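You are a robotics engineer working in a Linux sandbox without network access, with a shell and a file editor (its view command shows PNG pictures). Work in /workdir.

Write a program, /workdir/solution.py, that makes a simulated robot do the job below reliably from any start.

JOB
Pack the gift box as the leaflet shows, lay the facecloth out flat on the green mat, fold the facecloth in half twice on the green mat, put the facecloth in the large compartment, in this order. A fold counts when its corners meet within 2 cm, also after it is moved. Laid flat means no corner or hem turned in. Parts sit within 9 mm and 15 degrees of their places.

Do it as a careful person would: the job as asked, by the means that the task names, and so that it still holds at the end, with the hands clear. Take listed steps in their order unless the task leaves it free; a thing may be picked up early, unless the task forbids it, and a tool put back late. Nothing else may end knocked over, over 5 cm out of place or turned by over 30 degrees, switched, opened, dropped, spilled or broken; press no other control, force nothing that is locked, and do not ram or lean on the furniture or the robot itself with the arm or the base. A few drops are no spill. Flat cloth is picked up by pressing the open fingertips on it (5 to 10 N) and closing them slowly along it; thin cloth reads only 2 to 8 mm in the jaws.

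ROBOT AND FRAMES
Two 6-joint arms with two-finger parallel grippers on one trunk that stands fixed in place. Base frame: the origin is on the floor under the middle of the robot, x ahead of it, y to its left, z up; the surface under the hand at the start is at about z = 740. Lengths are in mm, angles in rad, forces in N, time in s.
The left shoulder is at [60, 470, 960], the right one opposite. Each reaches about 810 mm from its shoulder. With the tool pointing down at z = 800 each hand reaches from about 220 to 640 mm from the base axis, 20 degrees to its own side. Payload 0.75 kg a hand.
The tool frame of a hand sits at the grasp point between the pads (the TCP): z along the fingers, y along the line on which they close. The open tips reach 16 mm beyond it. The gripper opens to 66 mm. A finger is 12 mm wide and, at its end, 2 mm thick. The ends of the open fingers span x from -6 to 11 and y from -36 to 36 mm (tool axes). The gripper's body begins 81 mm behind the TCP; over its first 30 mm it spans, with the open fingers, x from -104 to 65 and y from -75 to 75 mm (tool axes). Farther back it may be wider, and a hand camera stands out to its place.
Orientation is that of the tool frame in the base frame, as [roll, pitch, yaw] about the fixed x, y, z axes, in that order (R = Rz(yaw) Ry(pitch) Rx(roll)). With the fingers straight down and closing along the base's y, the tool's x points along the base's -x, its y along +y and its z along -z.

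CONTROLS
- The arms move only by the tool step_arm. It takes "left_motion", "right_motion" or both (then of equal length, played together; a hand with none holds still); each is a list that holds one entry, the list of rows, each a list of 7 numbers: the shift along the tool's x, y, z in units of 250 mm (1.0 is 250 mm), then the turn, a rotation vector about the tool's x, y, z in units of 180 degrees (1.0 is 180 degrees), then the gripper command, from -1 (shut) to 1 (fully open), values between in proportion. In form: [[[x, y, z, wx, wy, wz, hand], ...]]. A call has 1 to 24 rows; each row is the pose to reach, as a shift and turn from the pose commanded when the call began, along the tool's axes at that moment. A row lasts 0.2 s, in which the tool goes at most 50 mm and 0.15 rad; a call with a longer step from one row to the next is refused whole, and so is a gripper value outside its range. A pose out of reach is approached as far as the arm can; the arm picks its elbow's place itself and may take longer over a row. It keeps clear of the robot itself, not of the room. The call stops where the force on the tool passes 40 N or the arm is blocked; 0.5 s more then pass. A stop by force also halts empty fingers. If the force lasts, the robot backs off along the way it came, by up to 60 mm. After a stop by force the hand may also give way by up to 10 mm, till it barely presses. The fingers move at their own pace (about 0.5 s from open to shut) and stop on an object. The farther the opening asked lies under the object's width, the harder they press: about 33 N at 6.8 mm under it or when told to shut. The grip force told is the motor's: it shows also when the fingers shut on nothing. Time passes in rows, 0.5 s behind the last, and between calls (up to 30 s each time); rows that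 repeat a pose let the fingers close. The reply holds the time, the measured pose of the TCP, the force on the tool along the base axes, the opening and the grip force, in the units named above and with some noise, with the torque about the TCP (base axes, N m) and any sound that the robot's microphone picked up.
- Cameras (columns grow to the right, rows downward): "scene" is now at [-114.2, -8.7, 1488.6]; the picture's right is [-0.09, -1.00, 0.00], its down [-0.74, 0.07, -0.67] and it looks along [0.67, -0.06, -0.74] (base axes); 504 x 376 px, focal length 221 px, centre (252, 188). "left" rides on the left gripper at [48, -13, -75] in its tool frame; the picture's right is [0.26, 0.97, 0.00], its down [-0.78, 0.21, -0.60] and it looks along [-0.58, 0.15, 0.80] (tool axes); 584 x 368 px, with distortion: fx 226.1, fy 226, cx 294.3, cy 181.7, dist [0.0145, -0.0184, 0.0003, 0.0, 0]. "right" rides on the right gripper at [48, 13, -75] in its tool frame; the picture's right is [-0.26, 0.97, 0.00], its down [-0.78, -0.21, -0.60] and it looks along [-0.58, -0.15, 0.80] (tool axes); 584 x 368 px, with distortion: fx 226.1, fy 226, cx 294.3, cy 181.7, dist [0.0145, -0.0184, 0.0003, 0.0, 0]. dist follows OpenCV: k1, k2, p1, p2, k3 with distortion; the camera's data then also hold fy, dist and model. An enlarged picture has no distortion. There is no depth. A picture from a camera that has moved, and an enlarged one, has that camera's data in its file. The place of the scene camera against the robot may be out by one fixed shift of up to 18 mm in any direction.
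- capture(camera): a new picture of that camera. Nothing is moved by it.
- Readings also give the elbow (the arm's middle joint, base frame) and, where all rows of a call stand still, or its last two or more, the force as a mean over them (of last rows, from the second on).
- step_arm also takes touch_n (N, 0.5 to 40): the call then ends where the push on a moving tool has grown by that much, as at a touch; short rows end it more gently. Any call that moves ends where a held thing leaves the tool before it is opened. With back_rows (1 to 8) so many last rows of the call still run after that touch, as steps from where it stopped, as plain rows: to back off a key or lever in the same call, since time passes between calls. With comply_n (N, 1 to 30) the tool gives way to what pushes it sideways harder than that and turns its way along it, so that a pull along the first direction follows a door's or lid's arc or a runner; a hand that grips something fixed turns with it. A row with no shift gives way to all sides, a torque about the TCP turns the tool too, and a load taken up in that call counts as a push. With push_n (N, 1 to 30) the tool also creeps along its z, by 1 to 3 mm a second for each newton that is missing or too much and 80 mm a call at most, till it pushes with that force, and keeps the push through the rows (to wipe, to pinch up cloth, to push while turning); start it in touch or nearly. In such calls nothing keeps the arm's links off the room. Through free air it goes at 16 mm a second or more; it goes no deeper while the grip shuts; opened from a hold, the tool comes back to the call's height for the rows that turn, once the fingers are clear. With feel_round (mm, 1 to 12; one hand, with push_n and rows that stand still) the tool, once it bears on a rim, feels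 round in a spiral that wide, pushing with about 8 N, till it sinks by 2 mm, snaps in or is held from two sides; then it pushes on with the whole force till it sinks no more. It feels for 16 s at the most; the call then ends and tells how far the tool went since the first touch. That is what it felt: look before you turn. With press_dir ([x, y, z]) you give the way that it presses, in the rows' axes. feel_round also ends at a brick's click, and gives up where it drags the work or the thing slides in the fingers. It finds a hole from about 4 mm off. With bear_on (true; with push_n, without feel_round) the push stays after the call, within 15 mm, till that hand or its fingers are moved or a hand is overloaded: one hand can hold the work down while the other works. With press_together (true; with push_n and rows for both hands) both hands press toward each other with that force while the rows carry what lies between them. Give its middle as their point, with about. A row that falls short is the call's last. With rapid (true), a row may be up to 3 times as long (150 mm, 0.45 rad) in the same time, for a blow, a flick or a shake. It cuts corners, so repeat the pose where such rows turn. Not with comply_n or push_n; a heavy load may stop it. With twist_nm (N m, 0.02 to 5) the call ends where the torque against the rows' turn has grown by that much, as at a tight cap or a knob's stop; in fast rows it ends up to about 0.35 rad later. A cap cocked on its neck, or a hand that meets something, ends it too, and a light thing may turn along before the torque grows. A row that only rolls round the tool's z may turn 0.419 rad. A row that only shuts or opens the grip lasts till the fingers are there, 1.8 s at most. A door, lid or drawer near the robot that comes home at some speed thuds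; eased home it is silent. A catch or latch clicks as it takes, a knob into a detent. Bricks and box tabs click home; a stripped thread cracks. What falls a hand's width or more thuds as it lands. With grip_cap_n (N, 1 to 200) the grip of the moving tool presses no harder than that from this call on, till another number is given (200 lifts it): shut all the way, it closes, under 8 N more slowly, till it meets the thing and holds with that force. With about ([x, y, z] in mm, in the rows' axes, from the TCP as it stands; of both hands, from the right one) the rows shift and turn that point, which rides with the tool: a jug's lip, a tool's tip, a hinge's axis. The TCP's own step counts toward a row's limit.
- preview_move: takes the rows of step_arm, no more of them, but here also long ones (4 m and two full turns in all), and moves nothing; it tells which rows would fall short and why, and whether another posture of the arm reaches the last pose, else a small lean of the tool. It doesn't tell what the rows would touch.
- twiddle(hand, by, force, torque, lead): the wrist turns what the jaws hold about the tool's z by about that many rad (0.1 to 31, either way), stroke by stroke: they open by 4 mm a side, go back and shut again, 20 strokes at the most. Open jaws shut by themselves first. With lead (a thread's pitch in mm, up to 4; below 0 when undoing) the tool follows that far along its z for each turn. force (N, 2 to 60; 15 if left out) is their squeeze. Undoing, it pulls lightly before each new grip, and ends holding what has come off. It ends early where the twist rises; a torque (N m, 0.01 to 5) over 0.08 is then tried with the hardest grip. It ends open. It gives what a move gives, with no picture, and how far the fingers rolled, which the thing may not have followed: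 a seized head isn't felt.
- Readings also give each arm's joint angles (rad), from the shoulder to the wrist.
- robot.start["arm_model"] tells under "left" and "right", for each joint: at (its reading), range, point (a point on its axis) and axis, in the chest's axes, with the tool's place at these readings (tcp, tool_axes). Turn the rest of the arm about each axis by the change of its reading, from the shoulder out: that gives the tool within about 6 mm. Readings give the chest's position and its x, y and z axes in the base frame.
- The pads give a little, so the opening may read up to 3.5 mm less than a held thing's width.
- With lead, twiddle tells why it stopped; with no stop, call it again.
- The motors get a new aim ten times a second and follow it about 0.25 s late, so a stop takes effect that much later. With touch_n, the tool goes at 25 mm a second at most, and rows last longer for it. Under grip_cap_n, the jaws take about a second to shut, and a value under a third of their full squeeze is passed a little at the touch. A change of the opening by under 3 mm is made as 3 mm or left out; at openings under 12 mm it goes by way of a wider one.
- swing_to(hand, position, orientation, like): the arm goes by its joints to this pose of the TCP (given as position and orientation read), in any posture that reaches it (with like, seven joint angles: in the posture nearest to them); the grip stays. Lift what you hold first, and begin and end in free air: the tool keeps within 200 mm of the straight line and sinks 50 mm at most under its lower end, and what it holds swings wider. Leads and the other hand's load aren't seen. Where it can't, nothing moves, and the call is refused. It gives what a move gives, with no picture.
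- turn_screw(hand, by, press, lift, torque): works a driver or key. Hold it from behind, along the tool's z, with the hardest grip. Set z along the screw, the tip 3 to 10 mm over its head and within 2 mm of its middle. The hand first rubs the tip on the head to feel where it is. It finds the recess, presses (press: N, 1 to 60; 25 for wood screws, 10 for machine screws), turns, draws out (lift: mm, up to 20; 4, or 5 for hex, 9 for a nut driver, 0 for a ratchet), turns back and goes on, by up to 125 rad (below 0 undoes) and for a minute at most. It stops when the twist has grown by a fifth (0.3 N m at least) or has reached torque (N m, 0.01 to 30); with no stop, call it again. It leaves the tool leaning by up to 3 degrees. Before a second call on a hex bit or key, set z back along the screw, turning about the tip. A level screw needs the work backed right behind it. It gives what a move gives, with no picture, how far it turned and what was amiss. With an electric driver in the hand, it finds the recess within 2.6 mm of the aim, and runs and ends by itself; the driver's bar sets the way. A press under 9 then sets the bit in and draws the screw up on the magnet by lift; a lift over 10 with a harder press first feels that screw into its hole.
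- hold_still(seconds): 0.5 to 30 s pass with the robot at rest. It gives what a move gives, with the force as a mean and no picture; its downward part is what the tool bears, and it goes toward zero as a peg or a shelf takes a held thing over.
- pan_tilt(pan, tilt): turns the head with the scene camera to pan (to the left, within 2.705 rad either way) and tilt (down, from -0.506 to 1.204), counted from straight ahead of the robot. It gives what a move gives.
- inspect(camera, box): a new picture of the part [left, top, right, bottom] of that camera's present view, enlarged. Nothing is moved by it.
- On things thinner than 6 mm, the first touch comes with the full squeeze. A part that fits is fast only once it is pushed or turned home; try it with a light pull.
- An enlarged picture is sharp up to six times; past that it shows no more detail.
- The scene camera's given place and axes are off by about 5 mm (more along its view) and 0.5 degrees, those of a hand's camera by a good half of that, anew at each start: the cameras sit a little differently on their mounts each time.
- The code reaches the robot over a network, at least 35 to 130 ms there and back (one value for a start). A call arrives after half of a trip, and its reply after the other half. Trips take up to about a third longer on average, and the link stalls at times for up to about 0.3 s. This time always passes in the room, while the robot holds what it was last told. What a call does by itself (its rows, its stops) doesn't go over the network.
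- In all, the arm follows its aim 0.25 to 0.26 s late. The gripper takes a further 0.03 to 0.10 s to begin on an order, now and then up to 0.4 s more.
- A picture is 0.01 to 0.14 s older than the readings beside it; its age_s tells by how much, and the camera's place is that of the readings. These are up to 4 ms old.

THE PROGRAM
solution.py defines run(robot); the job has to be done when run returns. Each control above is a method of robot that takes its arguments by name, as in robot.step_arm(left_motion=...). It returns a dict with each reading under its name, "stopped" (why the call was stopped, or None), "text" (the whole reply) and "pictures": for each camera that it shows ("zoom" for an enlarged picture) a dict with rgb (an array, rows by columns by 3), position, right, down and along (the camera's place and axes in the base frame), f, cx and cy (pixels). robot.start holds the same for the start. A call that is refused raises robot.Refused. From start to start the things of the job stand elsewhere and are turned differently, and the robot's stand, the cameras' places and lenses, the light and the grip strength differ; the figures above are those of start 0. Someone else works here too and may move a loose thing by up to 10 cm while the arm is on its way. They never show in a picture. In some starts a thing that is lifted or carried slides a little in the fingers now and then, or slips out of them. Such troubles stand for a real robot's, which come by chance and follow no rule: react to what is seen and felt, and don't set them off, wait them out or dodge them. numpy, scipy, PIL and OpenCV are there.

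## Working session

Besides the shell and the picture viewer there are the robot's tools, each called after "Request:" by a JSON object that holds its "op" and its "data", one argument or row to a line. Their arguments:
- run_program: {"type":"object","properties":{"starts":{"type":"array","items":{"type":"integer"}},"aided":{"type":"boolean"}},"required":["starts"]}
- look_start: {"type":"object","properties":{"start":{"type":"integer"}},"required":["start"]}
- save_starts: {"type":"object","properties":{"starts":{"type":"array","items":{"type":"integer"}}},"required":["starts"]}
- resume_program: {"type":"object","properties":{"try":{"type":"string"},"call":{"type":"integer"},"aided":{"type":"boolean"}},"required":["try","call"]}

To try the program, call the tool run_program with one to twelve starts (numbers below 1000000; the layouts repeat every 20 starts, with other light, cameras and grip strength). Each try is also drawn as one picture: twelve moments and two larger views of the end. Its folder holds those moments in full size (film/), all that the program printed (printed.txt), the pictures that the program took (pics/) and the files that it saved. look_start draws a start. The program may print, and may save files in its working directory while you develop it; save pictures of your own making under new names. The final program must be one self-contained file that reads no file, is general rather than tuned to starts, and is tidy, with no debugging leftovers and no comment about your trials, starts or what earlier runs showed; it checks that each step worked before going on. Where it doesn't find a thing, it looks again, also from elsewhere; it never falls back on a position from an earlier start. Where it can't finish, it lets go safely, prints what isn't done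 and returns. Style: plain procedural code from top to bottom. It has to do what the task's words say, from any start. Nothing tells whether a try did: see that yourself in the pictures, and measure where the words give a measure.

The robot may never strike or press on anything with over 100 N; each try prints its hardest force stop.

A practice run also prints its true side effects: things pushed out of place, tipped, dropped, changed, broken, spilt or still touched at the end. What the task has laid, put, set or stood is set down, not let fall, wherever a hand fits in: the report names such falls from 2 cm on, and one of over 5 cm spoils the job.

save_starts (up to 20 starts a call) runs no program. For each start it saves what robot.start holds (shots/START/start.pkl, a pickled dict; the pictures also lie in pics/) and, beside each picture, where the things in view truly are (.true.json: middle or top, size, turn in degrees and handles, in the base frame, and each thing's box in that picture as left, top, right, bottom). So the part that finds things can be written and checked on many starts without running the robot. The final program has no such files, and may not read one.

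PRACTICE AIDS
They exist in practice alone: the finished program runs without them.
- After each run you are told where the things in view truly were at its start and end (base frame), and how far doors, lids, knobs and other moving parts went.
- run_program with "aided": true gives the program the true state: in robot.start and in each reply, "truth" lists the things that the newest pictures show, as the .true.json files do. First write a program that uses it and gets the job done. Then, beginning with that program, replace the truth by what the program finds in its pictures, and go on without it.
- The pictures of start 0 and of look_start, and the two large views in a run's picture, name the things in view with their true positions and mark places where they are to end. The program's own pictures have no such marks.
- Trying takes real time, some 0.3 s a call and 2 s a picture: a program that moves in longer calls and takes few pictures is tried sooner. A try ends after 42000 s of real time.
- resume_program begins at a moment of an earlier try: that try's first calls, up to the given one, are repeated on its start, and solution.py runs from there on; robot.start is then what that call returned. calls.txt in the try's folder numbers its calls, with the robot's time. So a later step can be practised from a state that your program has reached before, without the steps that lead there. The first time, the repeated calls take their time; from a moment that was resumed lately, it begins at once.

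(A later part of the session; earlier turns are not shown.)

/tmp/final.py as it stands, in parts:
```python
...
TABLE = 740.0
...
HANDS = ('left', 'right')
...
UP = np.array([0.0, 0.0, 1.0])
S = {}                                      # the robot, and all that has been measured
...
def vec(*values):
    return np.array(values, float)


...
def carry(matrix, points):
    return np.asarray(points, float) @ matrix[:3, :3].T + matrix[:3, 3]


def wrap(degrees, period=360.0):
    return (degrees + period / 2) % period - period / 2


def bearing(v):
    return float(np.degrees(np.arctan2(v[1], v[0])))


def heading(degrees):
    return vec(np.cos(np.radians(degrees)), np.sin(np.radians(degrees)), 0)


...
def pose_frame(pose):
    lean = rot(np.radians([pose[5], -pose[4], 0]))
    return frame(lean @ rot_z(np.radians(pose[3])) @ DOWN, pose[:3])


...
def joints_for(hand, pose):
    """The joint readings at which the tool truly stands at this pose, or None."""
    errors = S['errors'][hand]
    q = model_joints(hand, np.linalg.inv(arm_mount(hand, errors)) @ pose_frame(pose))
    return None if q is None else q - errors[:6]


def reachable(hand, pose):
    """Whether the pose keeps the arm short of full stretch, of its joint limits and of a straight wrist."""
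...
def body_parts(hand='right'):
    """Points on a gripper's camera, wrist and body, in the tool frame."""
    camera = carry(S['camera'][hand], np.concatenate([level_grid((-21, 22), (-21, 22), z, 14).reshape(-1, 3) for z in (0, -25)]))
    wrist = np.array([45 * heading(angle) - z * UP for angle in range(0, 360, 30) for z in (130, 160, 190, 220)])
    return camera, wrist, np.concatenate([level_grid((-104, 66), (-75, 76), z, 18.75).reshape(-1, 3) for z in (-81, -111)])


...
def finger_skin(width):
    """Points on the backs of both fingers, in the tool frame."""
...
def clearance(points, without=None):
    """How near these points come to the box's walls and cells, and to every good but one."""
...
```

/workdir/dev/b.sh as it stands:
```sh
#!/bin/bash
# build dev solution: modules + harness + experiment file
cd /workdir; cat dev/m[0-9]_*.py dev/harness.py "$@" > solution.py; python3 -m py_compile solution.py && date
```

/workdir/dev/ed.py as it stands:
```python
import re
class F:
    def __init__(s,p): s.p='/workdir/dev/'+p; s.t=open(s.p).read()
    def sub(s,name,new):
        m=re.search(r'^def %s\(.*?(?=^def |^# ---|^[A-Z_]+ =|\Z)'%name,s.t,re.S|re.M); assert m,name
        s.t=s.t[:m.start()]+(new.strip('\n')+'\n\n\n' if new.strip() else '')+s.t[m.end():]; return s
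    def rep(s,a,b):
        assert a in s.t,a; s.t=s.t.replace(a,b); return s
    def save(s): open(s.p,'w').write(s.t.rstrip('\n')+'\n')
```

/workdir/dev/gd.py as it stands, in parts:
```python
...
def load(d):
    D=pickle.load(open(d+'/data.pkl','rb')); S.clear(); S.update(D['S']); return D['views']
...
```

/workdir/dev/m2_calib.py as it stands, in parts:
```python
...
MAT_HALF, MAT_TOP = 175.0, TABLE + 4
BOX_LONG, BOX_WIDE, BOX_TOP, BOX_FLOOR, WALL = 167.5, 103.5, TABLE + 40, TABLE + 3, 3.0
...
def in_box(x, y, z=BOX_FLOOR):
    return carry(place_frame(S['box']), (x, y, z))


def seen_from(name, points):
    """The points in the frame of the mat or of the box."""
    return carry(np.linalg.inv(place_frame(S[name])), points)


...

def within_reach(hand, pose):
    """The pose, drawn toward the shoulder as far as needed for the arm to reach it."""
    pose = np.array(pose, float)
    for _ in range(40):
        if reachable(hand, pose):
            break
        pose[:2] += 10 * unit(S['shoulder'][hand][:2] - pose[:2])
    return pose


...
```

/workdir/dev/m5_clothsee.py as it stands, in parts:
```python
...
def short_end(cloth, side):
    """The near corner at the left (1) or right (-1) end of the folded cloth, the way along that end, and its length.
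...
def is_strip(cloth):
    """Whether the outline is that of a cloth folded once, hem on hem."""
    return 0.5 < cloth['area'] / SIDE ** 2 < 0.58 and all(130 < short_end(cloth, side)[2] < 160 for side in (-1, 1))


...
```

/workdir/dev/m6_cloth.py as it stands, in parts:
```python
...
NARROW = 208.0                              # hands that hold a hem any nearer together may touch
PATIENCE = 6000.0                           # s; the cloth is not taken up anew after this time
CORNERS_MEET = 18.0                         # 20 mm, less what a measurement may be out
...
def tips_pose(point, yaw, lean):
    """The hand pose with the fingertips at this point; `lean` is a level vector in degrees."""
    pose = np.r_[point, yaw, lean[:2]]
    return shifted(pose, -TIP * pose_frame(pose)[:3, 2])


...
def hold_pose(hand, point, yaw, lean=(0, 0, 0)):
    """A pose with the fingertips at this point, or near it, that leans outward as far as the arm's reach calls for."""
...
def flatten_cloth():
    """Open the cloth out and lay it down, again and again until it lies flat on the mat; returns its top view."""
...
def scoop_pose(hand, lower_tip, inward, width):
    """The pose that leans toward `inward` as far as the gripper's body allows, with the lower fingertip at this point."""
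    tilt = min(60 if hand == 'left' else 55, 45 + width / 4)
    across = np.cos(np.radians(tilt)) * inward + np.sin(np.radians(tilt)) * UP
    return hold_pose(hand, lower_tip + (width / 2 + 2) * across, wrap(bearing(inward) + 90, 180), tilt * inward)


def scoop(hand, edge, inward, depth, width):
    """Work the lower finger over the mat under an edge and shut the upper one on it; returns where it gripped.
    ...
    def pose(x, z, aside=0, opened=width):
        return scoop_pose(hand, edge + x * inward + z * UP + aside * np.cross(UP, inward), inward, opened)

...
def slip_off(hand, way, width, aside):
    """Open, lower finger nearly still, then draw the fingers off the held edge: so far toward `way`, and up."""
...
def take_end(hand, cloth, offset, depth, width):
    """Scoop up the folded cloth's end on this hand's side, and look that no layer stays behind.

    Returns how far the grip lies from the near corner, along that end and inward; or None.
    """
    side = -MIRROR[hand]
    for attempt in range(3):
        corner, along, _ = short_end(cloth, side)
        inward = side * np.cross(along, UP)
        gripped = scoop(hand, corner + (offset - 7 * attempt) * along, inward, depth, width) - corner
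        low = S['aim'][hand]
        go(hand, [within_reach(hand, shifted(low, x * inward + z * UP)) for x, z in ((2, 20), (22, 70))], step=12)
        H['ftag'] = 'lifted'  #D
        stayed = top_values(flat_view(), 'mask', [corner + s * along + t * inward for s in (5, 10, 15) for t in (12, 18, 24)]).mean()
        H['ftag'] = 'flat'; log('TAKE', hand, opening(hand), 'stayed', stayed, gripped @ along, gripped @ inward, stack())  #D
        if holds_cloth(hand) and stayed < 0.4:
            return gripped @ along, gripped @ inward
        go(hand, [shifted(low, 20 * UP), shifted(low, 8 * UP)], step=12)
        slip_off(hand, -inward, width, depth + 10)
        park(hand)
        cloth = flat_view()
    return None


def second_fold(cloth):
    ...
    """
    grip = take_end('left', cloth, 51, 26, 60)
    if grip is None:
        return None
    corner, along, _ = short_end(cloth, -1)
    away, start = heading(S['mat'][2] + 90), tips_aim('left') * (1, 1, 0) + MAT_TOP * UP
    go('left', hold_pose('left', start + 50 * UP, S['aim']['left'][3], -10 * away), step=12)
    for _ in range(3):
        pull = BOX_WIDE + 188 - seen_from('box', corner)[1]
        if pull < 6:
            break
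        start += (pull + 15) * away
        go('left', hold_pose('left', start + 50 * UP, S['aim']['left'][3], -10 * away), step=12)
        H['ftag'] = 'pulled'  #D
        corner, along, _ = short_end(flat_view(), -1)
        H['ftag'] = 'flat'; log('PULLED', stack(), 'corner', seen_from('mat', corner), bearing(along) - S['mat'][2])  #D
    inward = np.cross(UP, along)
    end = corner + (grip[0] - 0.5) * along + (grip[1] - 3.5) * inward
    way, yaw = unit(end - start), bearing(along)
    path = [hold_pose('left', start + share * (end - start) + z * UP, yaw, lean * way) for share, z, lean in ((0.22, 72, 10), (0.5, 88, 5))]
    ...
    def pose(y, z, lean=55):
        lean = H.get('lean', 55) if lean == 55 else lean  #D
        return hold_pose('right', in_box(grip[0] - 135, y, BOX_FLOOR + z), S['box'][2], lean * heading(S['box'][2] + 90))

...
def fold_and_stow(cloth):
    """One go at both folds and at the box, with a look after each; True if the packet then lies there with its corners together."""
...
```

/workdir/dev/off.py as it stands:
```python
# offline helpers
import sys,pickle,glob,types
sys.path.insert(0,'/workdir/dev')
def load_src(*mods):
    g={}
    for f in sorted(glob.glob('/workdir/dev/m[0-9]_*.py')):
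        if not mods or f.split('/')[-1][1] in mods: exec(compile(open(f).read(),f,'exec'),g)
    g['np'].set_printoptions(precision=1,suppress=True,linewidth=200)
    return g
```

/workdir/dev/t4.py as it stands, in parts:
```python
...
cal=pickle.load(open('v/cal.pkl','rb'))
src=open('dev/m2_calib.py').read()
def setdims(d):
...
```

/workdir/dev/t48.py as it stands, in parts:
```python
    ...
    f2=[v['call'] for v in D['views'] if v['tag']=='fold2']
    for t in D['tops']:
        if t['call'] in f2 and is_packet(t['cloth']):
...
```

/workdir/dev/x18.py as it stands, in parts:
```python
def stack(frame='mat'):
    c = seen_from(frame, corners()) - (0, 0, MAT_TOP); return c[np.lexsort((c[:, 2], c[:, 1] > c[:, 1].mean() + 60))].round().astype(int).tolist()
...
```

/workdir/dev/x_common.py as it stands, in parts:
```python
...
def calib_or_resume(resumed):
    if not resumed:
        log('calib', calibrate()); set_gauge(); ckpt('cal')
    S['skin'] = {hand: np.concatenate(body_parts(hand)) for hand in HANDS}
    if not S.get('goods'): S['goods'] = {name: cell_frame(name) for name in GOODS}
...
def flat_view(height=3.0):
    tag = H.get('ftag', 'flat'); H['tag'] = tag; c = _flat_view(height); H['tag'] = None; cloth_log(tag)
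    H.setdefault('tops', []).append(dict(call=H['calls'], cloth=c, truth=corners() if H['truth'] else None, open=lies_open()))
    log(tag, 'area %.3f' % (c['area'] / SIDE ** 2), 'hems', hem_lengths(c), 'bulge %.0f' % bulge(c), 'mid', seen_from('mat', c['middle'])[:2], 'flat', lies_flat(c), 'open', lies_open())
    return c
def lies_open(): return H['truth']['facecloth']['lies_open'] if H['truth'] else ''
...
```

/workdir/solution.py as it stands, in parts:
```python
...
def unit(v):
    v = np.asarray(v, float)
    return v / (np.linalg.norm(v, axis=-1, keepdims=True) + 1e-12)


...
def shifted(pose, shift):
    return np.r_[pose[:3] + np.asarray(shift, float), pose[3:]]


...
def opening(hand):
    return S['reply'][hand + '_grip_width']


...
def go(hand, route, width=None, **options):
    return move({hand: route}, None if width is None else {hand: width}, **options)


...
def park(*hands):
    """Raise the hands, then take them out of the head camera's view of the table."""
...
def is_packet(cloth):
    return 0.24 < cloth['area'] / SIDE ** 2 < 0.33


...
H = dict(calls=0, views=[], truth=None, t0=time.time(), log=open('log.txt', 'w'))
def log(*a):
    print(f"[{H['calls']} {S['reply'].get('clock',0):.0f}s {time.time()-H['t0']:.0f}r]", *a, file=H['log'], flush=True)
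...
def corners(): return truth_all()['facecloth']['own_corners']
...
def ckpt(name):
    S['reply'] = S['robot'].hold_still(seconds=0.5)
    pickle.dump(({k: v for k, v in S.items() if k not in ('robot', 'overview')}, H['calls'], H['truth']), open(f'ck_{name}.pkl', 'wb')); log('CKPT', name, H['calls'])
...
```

```bash
cd /workdir/dev; sed -i "s/for t in D\['tops'\]:/for t in D['tops'] or []:/" t48.py; python3 t48.py 050,051 | cut -c1-130
```

```text
 0 corner [291.  73.] boxy 195 yaw -1 matyaw 2 box [ 447. -224.    0.] max depth [106, 110, 110] clear 40
 0 corner [287.  72.] boxy 194 yaw -2 matyaw 2 box [ 447. -224.    0.] max depth [110, 114, 114] clear 37
 0 corner [291.  67.] boxy 189 yaw 2 matyaw 2 box [ 448. -224.    0.] max depth [106, 110, 110] clear 38
13 corner [339. 121.] boxy 192 yaw -5 matyaw -1 box [ 505. -174.    0.] max depth [42, 44, 46] clear 26
13 corner [333. 127.] boxy 198 yaw -5 matyaw -1 box [ 505. -174.    0.] max depth [38, 42, 44] clear 33
15 corner [289. 120.] boxy 192 yaw -0 matyaw 4 box [ 450. -171.    1.] max depth [64, 66, 68] clear 36
15 corner [285. 120.] boxy 192 yaw -1 matyaw 4 box [ 450. -171.    1.] max depth [68, 70, 72] clear 35
16 corner [280.  73.] boxy 195 yaw -5 matyaw -1 box [ 454. -225.    0.] max depth [118, 122, 124] clear 30
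16 corner [286.  70.] boxy 192 yaw -6 matyaw -1 box [ 455. -225.    0.] max depth [118, 122, 124] clear 25
17 corner [357. 124.] boxy 195 yaw -3 matyaw -0 box [ 501. -174.   -0.] max depth [16, 18, 18] clear 36
17 corner [354. 128.] boxy 199 yaw -3 matyaw -0 box [ 501. -174.   -0.] max depth [14, 16, 16] clear 40
 2 corner [335. 125.] boxy 197 yaw -7 matyaw -2 box [ 503. -176.   -0.] max depth [40, 44, 44] clear 30
 2 corner [342. 123.] boxy 195 yaw -6 matyaw -2 box [ 503. -176.   -0.] max depth [38, 40, 42] clear 29
 2 corner [341. 125.] boxy 196 yaw -6 matyaw -2 box [ 503. -176.   -0.] max depth [34, 36, 38] clear 31
 3 corner [350. 120.] boxy 194 yaw 0 matyaw 1 box [ 498. -179.   -0.] max depth [16, 18, 20] clear 43
 3 corner [351. 107.] boxy 181 yaw 1 matyaw 1 box [ 499. -178.   -0.] max depth [26, 28, 28] clear 30
 4 corner [266. 181.] boxy 201 yaw -8 matyaw -0 box [ 445. -124.    0.] max depth [32, 36, 38] clear 29
 4 corner [268. 172.] boxy 192 yaw -2 matyaw -0 box [ 446. -123.    0.] max depth [26, 30, 30] clear 36
 6 corner [276. 172.] boxy 195 yaw -5 matyaw 1 box [ 449. -128.   -0.] max depth [30, 32, 34] clear 32
 6 corner [287. 167.] boxy 191 yaw -2 matyaw 1 box [ 449. -128.   -0.] max depth [22, 24, 26] clear 35
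 7 corner [337. 125.] boxy 197 yaw -4 matyaw -1 box [ 502. -175.    0.] max depth [36, 40, 40] clear 34
 7 corner [348. 125.] boxy 196 yaw -5 matyaw -1 box [ 502. -175.    0.] max depth [30, 32, 34] clear 33
 7 corner [337. 127.] boxy 197 yaw -7 matyaw -1 box [ 502. -174.   -0.] max depth [42, 44, 46] clear 28
 1 corner [312. 119.] boxy 192 yaw -1 matyaw -0 box [ 453. -178.   -0.] max depth [56, 58, 60] clear 39
10 corner [303.  77.] boxy 194 yaw -3 matyaw -1 box [ 469. -225.   -1.] max depth [100, 102, 104] clear 40
12 corner [295. 178.] boxy 195 yaw -2 matyaw 0 box [ 468. -125.   -1.] max depth [10, 12, 14] clear 42
12 corner [307. 178.] boxy 196 yaw -1 matyaw 0 box [ 468. -125.   -1.] max depth [-2, 0, 2] clear 45
13 corner [339. 122.] boxy 193 yaw -4 matyaw -1 box [ 505. -174.    0.] max depth [36, 38, 40] clear 31
14 corner [294.  74.] boxy 196 yaw -6 matyaw -1 box [ 453. -225.    0.] max depth [110, 114, 114] clear 29
14 corner [315.  57.] boxy 179 yaw 1 matyaw -1 box [ 453. -225.    0.] max depth [102, 104, 106] clear 28
17 corner [347. 125.] boxy 196 yaw -5 matyaw -0 box [ 501. -174.   -0.] max depth [28, 30, 32] clear 32
17 corner [358. 125.] boxy 195 yaw -3 matyaw -0 box [ 501. -174.   -0.] max depth [16, 18, 18] clear 36
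18 corner [291. 183.] boxy 201 yaw -2 matyaw 4 box [ 447. -116.    2.] max depth [6, 10, 10] clear 39
19 corner [289. 176.] boxy 197 yaw -2 matyaw 2 box [ 452. -125.   -0.] max depth [12, 14, 16] clear 39
19 corner [284. 172.] boxy 193 yaw -3 matyaw 2 box [ 452. -125.   -0.] max depth [22, 24, 26] clear 33
 3 corner [347. 120.] boxy 194 yaw 1 matyaw 1 box [ 498. -179.   -0.] max depth [16, 18, 20] clear 43
 4 corner [266. 175.] boxy 195 yaw -5 matyaw -0 box [ 445. -123.    0.] max depth [30, 34, 36] clear 32
 4 corner [261. 180.] boxy 201 yaw -6 matyaw -0 box [ 445. -123.    0.] max depth [30, 34, 36] clear 34
 5 corner [277. 173.] boxy 194 yaw -7 matyaw -2 box [ 450. -123.    0.] max depth [28, 30, 32] clear 25
 9 corner [233. 124.] boxy 196 yaw -6 matyaw -1 box [ 403. -176.    0.] max depth [92, 96, 98] clear 29
```

```bash
cd /workdir/dev; cat > t49.py <<'E'
from off import *
globals().update(load_src())
np.set_printoptions(precision=2,suppress=True)
for d,corner in (('051_start12',(307,178,744.)),('051_start18',(291,183,744.)),('051_start3',(347,120,744.))):
    D=pickle.load(open(f'/workdir/runs/{d}/data.pkl','rb')); S.update(D['S']); S['skin']={h:np.concatenate(body_parts(h)) for h in HANDS}
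    print(d,S['limits']['right'][1],S['errors']['right'][:6])
    for tilt in (55,62):
      for x in (-17,0,15,34,45):
        inward=heading(89); across=np.cos(np.radians(tilt))*inward+np.sin(np.radians(tilt))*UP
        p=tips_pose(vec(*corner)+(66,0,0)+x*inward+27*across,-1,tilt*inward); q=joints_for('right',p)
        print(tilt,x,q,reachable('right',p), 'low %.0f'%(carry(pose_frame(p),S['skin']['right'])[:,2].min()-TABLE))
E
python3 t49.py; grep -h "TEXT" ../runs/051_start{12,18,19}/log.txt | cut -c1-200 | head
```

```text
051_start12 [3.05 1.22 3.11 3.05 2.2  3.05] [ 0.    0.   -0.01 -0.02  0.03 -0.  ]
55 -17 [0.98 1.13 0.94 1.19 0.47 0.11] True low 20
55 0 [1.   1.2  0.79 1.06 0.49 0.26] False low 20
55 15 [1.01 1.28 0.62 0.93 0.53 0.42] False low 20
55 34 None False low 20
55 45 None False low 20
62 -17 [ 0.97  1.12  1.03  1.6   0.48 -0.3 ] True low 7
62 0 [ 0.99  1.18  0.91  1.49  0.47 -0.16] True low 7
62 15 [ 1.    1.24  0.77  1.36  0.47 -0.01] False low 7
62 34 [1.02 1.35 0.53 1.15 0.5  0.24] False low 7
62 45 None False low 7
051_start18 [3.05 1.22 3.11 3.05 2.2  3.05] [-0.   -0.   -0.02  0.04  0.01 -0.03]
55 -17 [1.02 1.11 0.99 1.18 0.45 0.07] True low 20
55 0 [1.04 1.17 0.86 1.05 0.47 0.23] True low 20
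55 15 [1.05 1.25 0.7  0.91 0.5  0.39] False low 20
55 34 [1.06 1.42 0.35 0.69 0.61 0.66] False low 20
55 45 None False low 20
62 -17 [ 1.01  1.11  1.08  1.62  0.48 -0.36] True low 7
62 0 [ 1.02  1.16  0.96  1.5   0.46 -0.22] True low 7
62 15 [ 1.03  1.22  0.84  1.37  0.46 -0.07] False low 7
62 34 [1.05 1.32 0.63 1.16 0.47 0.18] False low 7
62 45 [1.06 1.41 0.43 0.98 0.51 0.38] False low 7
051_start3 [3.05 1.22 3.11 3.05 2.2  3.05] [-0.    0.    0.    0.    0.02 -0.09]
55 -17 [ 0.87  1.06  1.09  1.34  0.55 -0.07] True low 20
55 0 [0.89 1.11 0.99 1.26 0.55 0.04] True low 20
55 15 [0.91 1.16 0.88 1.18 0.55 0.15] True low 20
55 34 [0.93 1.23 0.72 1.05 0.58 0.31] False low 20
55 45 [0.94 1.3  0.59 0.97 0.6  0.42] False low 20
62 -17 [ 0.85  1.06  1.16  1.65  0.6  -0.38] True low 7
62 0 [ 0.87  1.11  1.07  1.59  0.58 -0.29] True low 7
62 15 [ 0.89  1.15  0.97  1.52  0.57 -0.2 ] True low 7
62 34 [ 0.91  1.22  0.83  1.42  0.56 -0.06] False low 7
62 45 [0.92 1.26 0.74 1.34 0.56 0.04] False low 7
```

```bash
cd /workdir/dev; cat > t49.py <<'E'
from off import *
globals().update(load_src())
np.set_printoptions(precision=2,suppress=True)
for d,cx,yaw in (('051_start12',307,-1),('051_start18',291,-2),('051_start3',350,1),('051_start4',266,-8)):
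    D=pickle.load(open(f'/workdir/runs/{d}/data.pkl','rb')); S.update(D['S']); S['skin']={h:np.concatenate(body_parts(h)) for h in HANDS}
    print(d)
    for gap in (160,170,180,190):
        corner=in_box(cx-S['box'][0],BOX_WIDE+gap,MAT_TOP); out=[]
        for turn in (0,-5,-10,-15,-20):
            along=heading(yaw); inward=heading(yaw+90); way=heading(yaw+90+turn); tilt=55; across=np.cos(np.radians(tilt))*way+np.sin(np.radians(tilt))*UP
            P=lambda x,a: tips_pose(corner+(53+a)*along+x*inward+27*across,yaw+turn,tilt*way)
            ok=[x for x in range(-60,140,2) if all(reachable('right',P(x,a)) for a in (-13,13))]
            pts=np.concatenate([carry(pose_frame(P(x,a)),np.r_[S['skin']['right'],finger_skin(50)]) for x,a in ((-17,0),(-4,-13),(-4,13))])
            out.append('%3d/%3d'%(max(ok),clearance(pts)))
        print(gap,*out)
E
python3 t49.py; grep -n "def distance_to_block" -A8 m3_goodsee.py
```

```text
051_start12
160  30/ 11  38/  3  44/  0 -28/  0 -54/  0
30:def distance_to_block(local, half):
31-    beyond = abs(local) - half
32-    return np.linalg.norm(np.maximum(beyond, 0), axis=-1) + np.minimum(beyond.max(axis=-1), 0)
33-
34-
35-def distance_to_good(name, place, points):
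36-    """How far the points lie outside a good at this place; negative inside it."""
37-    local, half = (points - place[:3, 3]) @ place[:3, :3], GOODS[name]['size'] / 2
38-    if is_can(name):Traceback (most recent call last):
  File "/workdir/dev/t49.py", line 14, in <module>
    out.append('%3d/%3d'%(max(ok),clearance(pts)))
                          ~~~^^^^
ValueError: max() iterable argument is empty
```

```bash
cd /workdir/dev; sed -i 's/max(ok),/max(ok,default=-99),/; s/(0,-5,-10,-15,-20)/(10,5,0,-5,-10)/' t49.py; python3 t49.py
```

```text
051_start12
160   8/  2  20/  6  30/ 11  38/  3  44/  0
170  -2/ 12  10/ 16  20/ 21  28/ 13  34/  6
180 -12/ 22   0/ 26  10/ 31  18/ 23  24/ 16
190 -22/ 32 -10/ 36   0/ 41   8/ 33  14/ 26
051_start18
160  34/  1  44/  6  52/  0  58/  0  62/ -1
170  24/ 11  34/ 16  42/ 10  48/  3  52/  0
180  14/ 21  24/ 26  32/ 20  38/ 13  44/  6
190   4/ 31  14/ 36  22/ 30  28/ 23  34/ 16
051_start3
160  22/  2  36/  6  50/ 11  60/  5  68/ -1
170  12/ 12  26/ 16  40/ 21  50/ 15  58/  8
180   2/ 22  16/ 26  28/ 31  40/ 25  48/ 18
190  -8/ 32   6/ 36  18/ 41  30/ 35  38/ 28
051_start4
160  58/  3  66/ -1  72/ -1  -4/ -1 -22/ -1
170  48/ 13  56/  8  62/  0 -14/ -1 -32/  0
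180  40/ 22  46/ 18  52/ 10 -24/  3 -42/ -1
190  30/ 32  38/ 28  42/ 20 -34/ 13 -52/  8
```

```bash
cd /workdir/dev; grep -h "PULLED" ../runs/051_start{1,3,12,14,18,19}/log.txt | sed 's/.*corner//' | tr '\n' ';' | cut -c1-900; echo; cat > t50.py <<'E'
from off import *
globals().update(load_src())
np.set_printoptions(precision=0,suppress=True)
for d in [d for r in sys.argv[1].split(',') for d in sorted(glob.glob(f'/workdir/runs/{r}_start*'))]:
    D=pickle.load(open(d+'/data.pkl','rb')); S.update(D['S']); S['skin']={h:np.concatenate(body_parts(h)) for h in HANDS}
    f2=[v['call'] for v in D['views'] if v['tag']=='fold1']
    for t in D['tops'] or []:
        if t['call'] in f2 and is_strip(t['cloth']):
            v=[v for v in D['views'] if v['call']==t['call']][0]; S['mat'],S['box']=v['mat'],v['box']
            corner,along,_=short_end(t['cloth'],1); inward=np.cross(along,UP); tilt=60
            across=np.cos(np.radians(tilt))*inward+np.sin(np.radians(tilt))*UP
            ok=all(reachable('left',tips_pose(corner+(51+a)*along+x*inward+32*across,wrap(bearing(inward)+90,180),tilt*inward)) for a in (-13,13) for x in (-17,26))
            print(d.split('start')[1],int(ok),'%.0f'%(seen_from('box',short_end(t['cloth'],-1)[0])[1]-BOX_WIDE),end=' | ')
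E
python3 t50.py 050,051
```

```text
 [-153.7  -11.8  744. ] -2.461268853631972; [-156.2   -1.4  744. ] -3.4188682255696508; [-160.   -10.2  744. ] -5.040431431962912; [-150.3  -10.6  744. ] -5.059262566626662; [-160.4  -11.1  744. ] -5.916881337307685; [-146.9  -24.4  744. ] -0.6733452807012119; [-169.1   -8.5  744. ] -6.659668756106728; [-161.6   -2.8  744. ] -5.173342900842049; [-166.5   -4.5  744. ] -6.8497906002421605;

0 1 65 | 0 1 67 | 0 1 66 | 13 1 74 | 13 1 59 | 15 1 94 | 15 1 93 | 16 1 103 | 16 1 99 | 16 1 93 | 16 1 90 | 17 1 41 | 17 1 62 | 17 1 55 | 19 1 54 | 2 1 67 | 2 1 64 | 2 1 63 | 3 1 52 | 3 1 48 | 4 1 57 | 4 1 56 | 6 1 49 | 6 1 51 | 7 1 59 | 7 1 58 | 7 1 61 | 1 1 56 | 10 1 47 | 12 1 61 | 12 1 53 | 13 1 70 | 14 1 61 | 14 1 58 | 17 1 57 | 17 1 56 | 18 1 56 | 19 1 51 | 19 1 55 | 3 1 52 | 4 1 59 | 4 1 59 | 5 1 110 | 9 1 60 | 
```

```bash
cd /workdir/dev; cat > /tmp/e.py <<'E'
from ed import F
f=F('m2_calib.py')
f.rep('def within_reach(hand, pose):','def within_reach(hand, pose, step=10):')
f.rep('''    for _ in range(40):
        if reachable(hand, pose):
            break
        pose[:2] += 10 * unit(''','''    for _ in range(400 // step):
        if reachable(hand, pose):
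            break
        pose[:2] += step * unit(''')
f.save()
f=F('m6_cloth.py')
f.rep('''    return hold_pose(hand, lower_tip + (width / 2 + 2) * across, wrap(bearing(inward) + 90, 180), tilt * inward)''',
'''    return within_reach(hand, tips_pose(lower_tip + (width / 2 + 2) * across, wrap(bearing(inward) + 90, 180), tilt * inward), 2)''')
f.rep('''        pull = BOX_WIDE + 188 - seen_from('box', corner)[1]
        if pull < 6:
            break
        start += (pull + 15) * away''','''        pull = BOX_WIDE + SCOOP_ROOM - seen_from('box', corner)[1]
        if pull < 3:
            break
        start += (pull + 13) * away''')
f.rep('''PATIENCE = 6000.0''','''SCOOP_ROOM = 166.0                          # what the leaning right hand needs between the box and the cloth
PATIENCE = 6000.0''')
f.rep('''        gripped = scoop(hand''','''        log('ROOM', seen_from('box', corner)[1] - BOX_WIDE, bearing(along) - S['box'][2], clearance(carry(pose_frame(scoop_pose(hand, corner + offset * along - 17 * inward, inward, width)), S['skin'][hand])))  #D
        gripped = scoop(hand''')
f.save()
E
PYTHONPATH=. python3 /tmp/e.py; cat > x24.py <<'E'
SAWS = dict(A=[13, -13] * 5, B=[0, -26, 0, -26, 0, -24, 0, -22, 0], C=[-6, -28, -2, -24, 2, -18, 6, -12, 8, -4], D=[13, -13, 13, -13, 13, -11, 9, -7, 5, -3])
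def saw_trials(packet, first):
    order = np.argsort(corners()[:, 2])
    def state():
        c = seen_from('mat', corners())[order]; return np.round((c - c[1])[[0, 2, 3], :2].ravel(), 1).tolist()
    for k in range(6):
        name = 'ABCD'[(first + k) % 4]; H['saw'] = SAWS[name]; before = state()
        grip = take_end('right', packet, 53, 34, 50)
        log('SAW', name, k, before, state(), grip, opening('right'))
        if grip is None: break
        inward = heading(bearing(S['aim']['right'][4:6])); low = shifted(S['aim']['right'], -22 * inward - 70 * UP)
        go('right', [shifted(low, 20 * UP), shifted(low, 8 * UP)], step=12); slip_off('right', -inward, 50, 44); park('right')
        packet = flat_view()
        if not is_packet(packet) or max(map(abs, state())) > 28 or seen_from('box', short_end(packet, -1)[0])[1] - BOX_WIDE < 156: break
def experiment(resumed):
    calib_or_resume(resumed); H['limit'] = 3300; H['always'] = True; H['watch'] = True; out = []; first = int(S['mat'][0]) % 4
    _stow = stow_cloth
    def trials(packet):
        saw_trials(packet, first + 2 * len(out)); return False
    try:
        for k in range(9):
            globals()['stow_cloth'] = trials if k == 0 else _stow
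            H['saw'] = SAWS['BC'[first % 2]]
            cloth = flatten_cloth(); log('ACCEPT', lies_open(), stack()); ckpt('fine_%d' % H['calls']); out.append(int(fold_and_stow(cloth)))
            if time.time() - H['t0'] > 2900: break
    finally: print(out)
E
cd ..; dev/b.sh dev/x_common.py dev/x18.py dev/x24.py; python3 -m py_compile solution.py && echo ok
```

```text
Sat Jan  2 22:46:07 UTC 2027
ok
```

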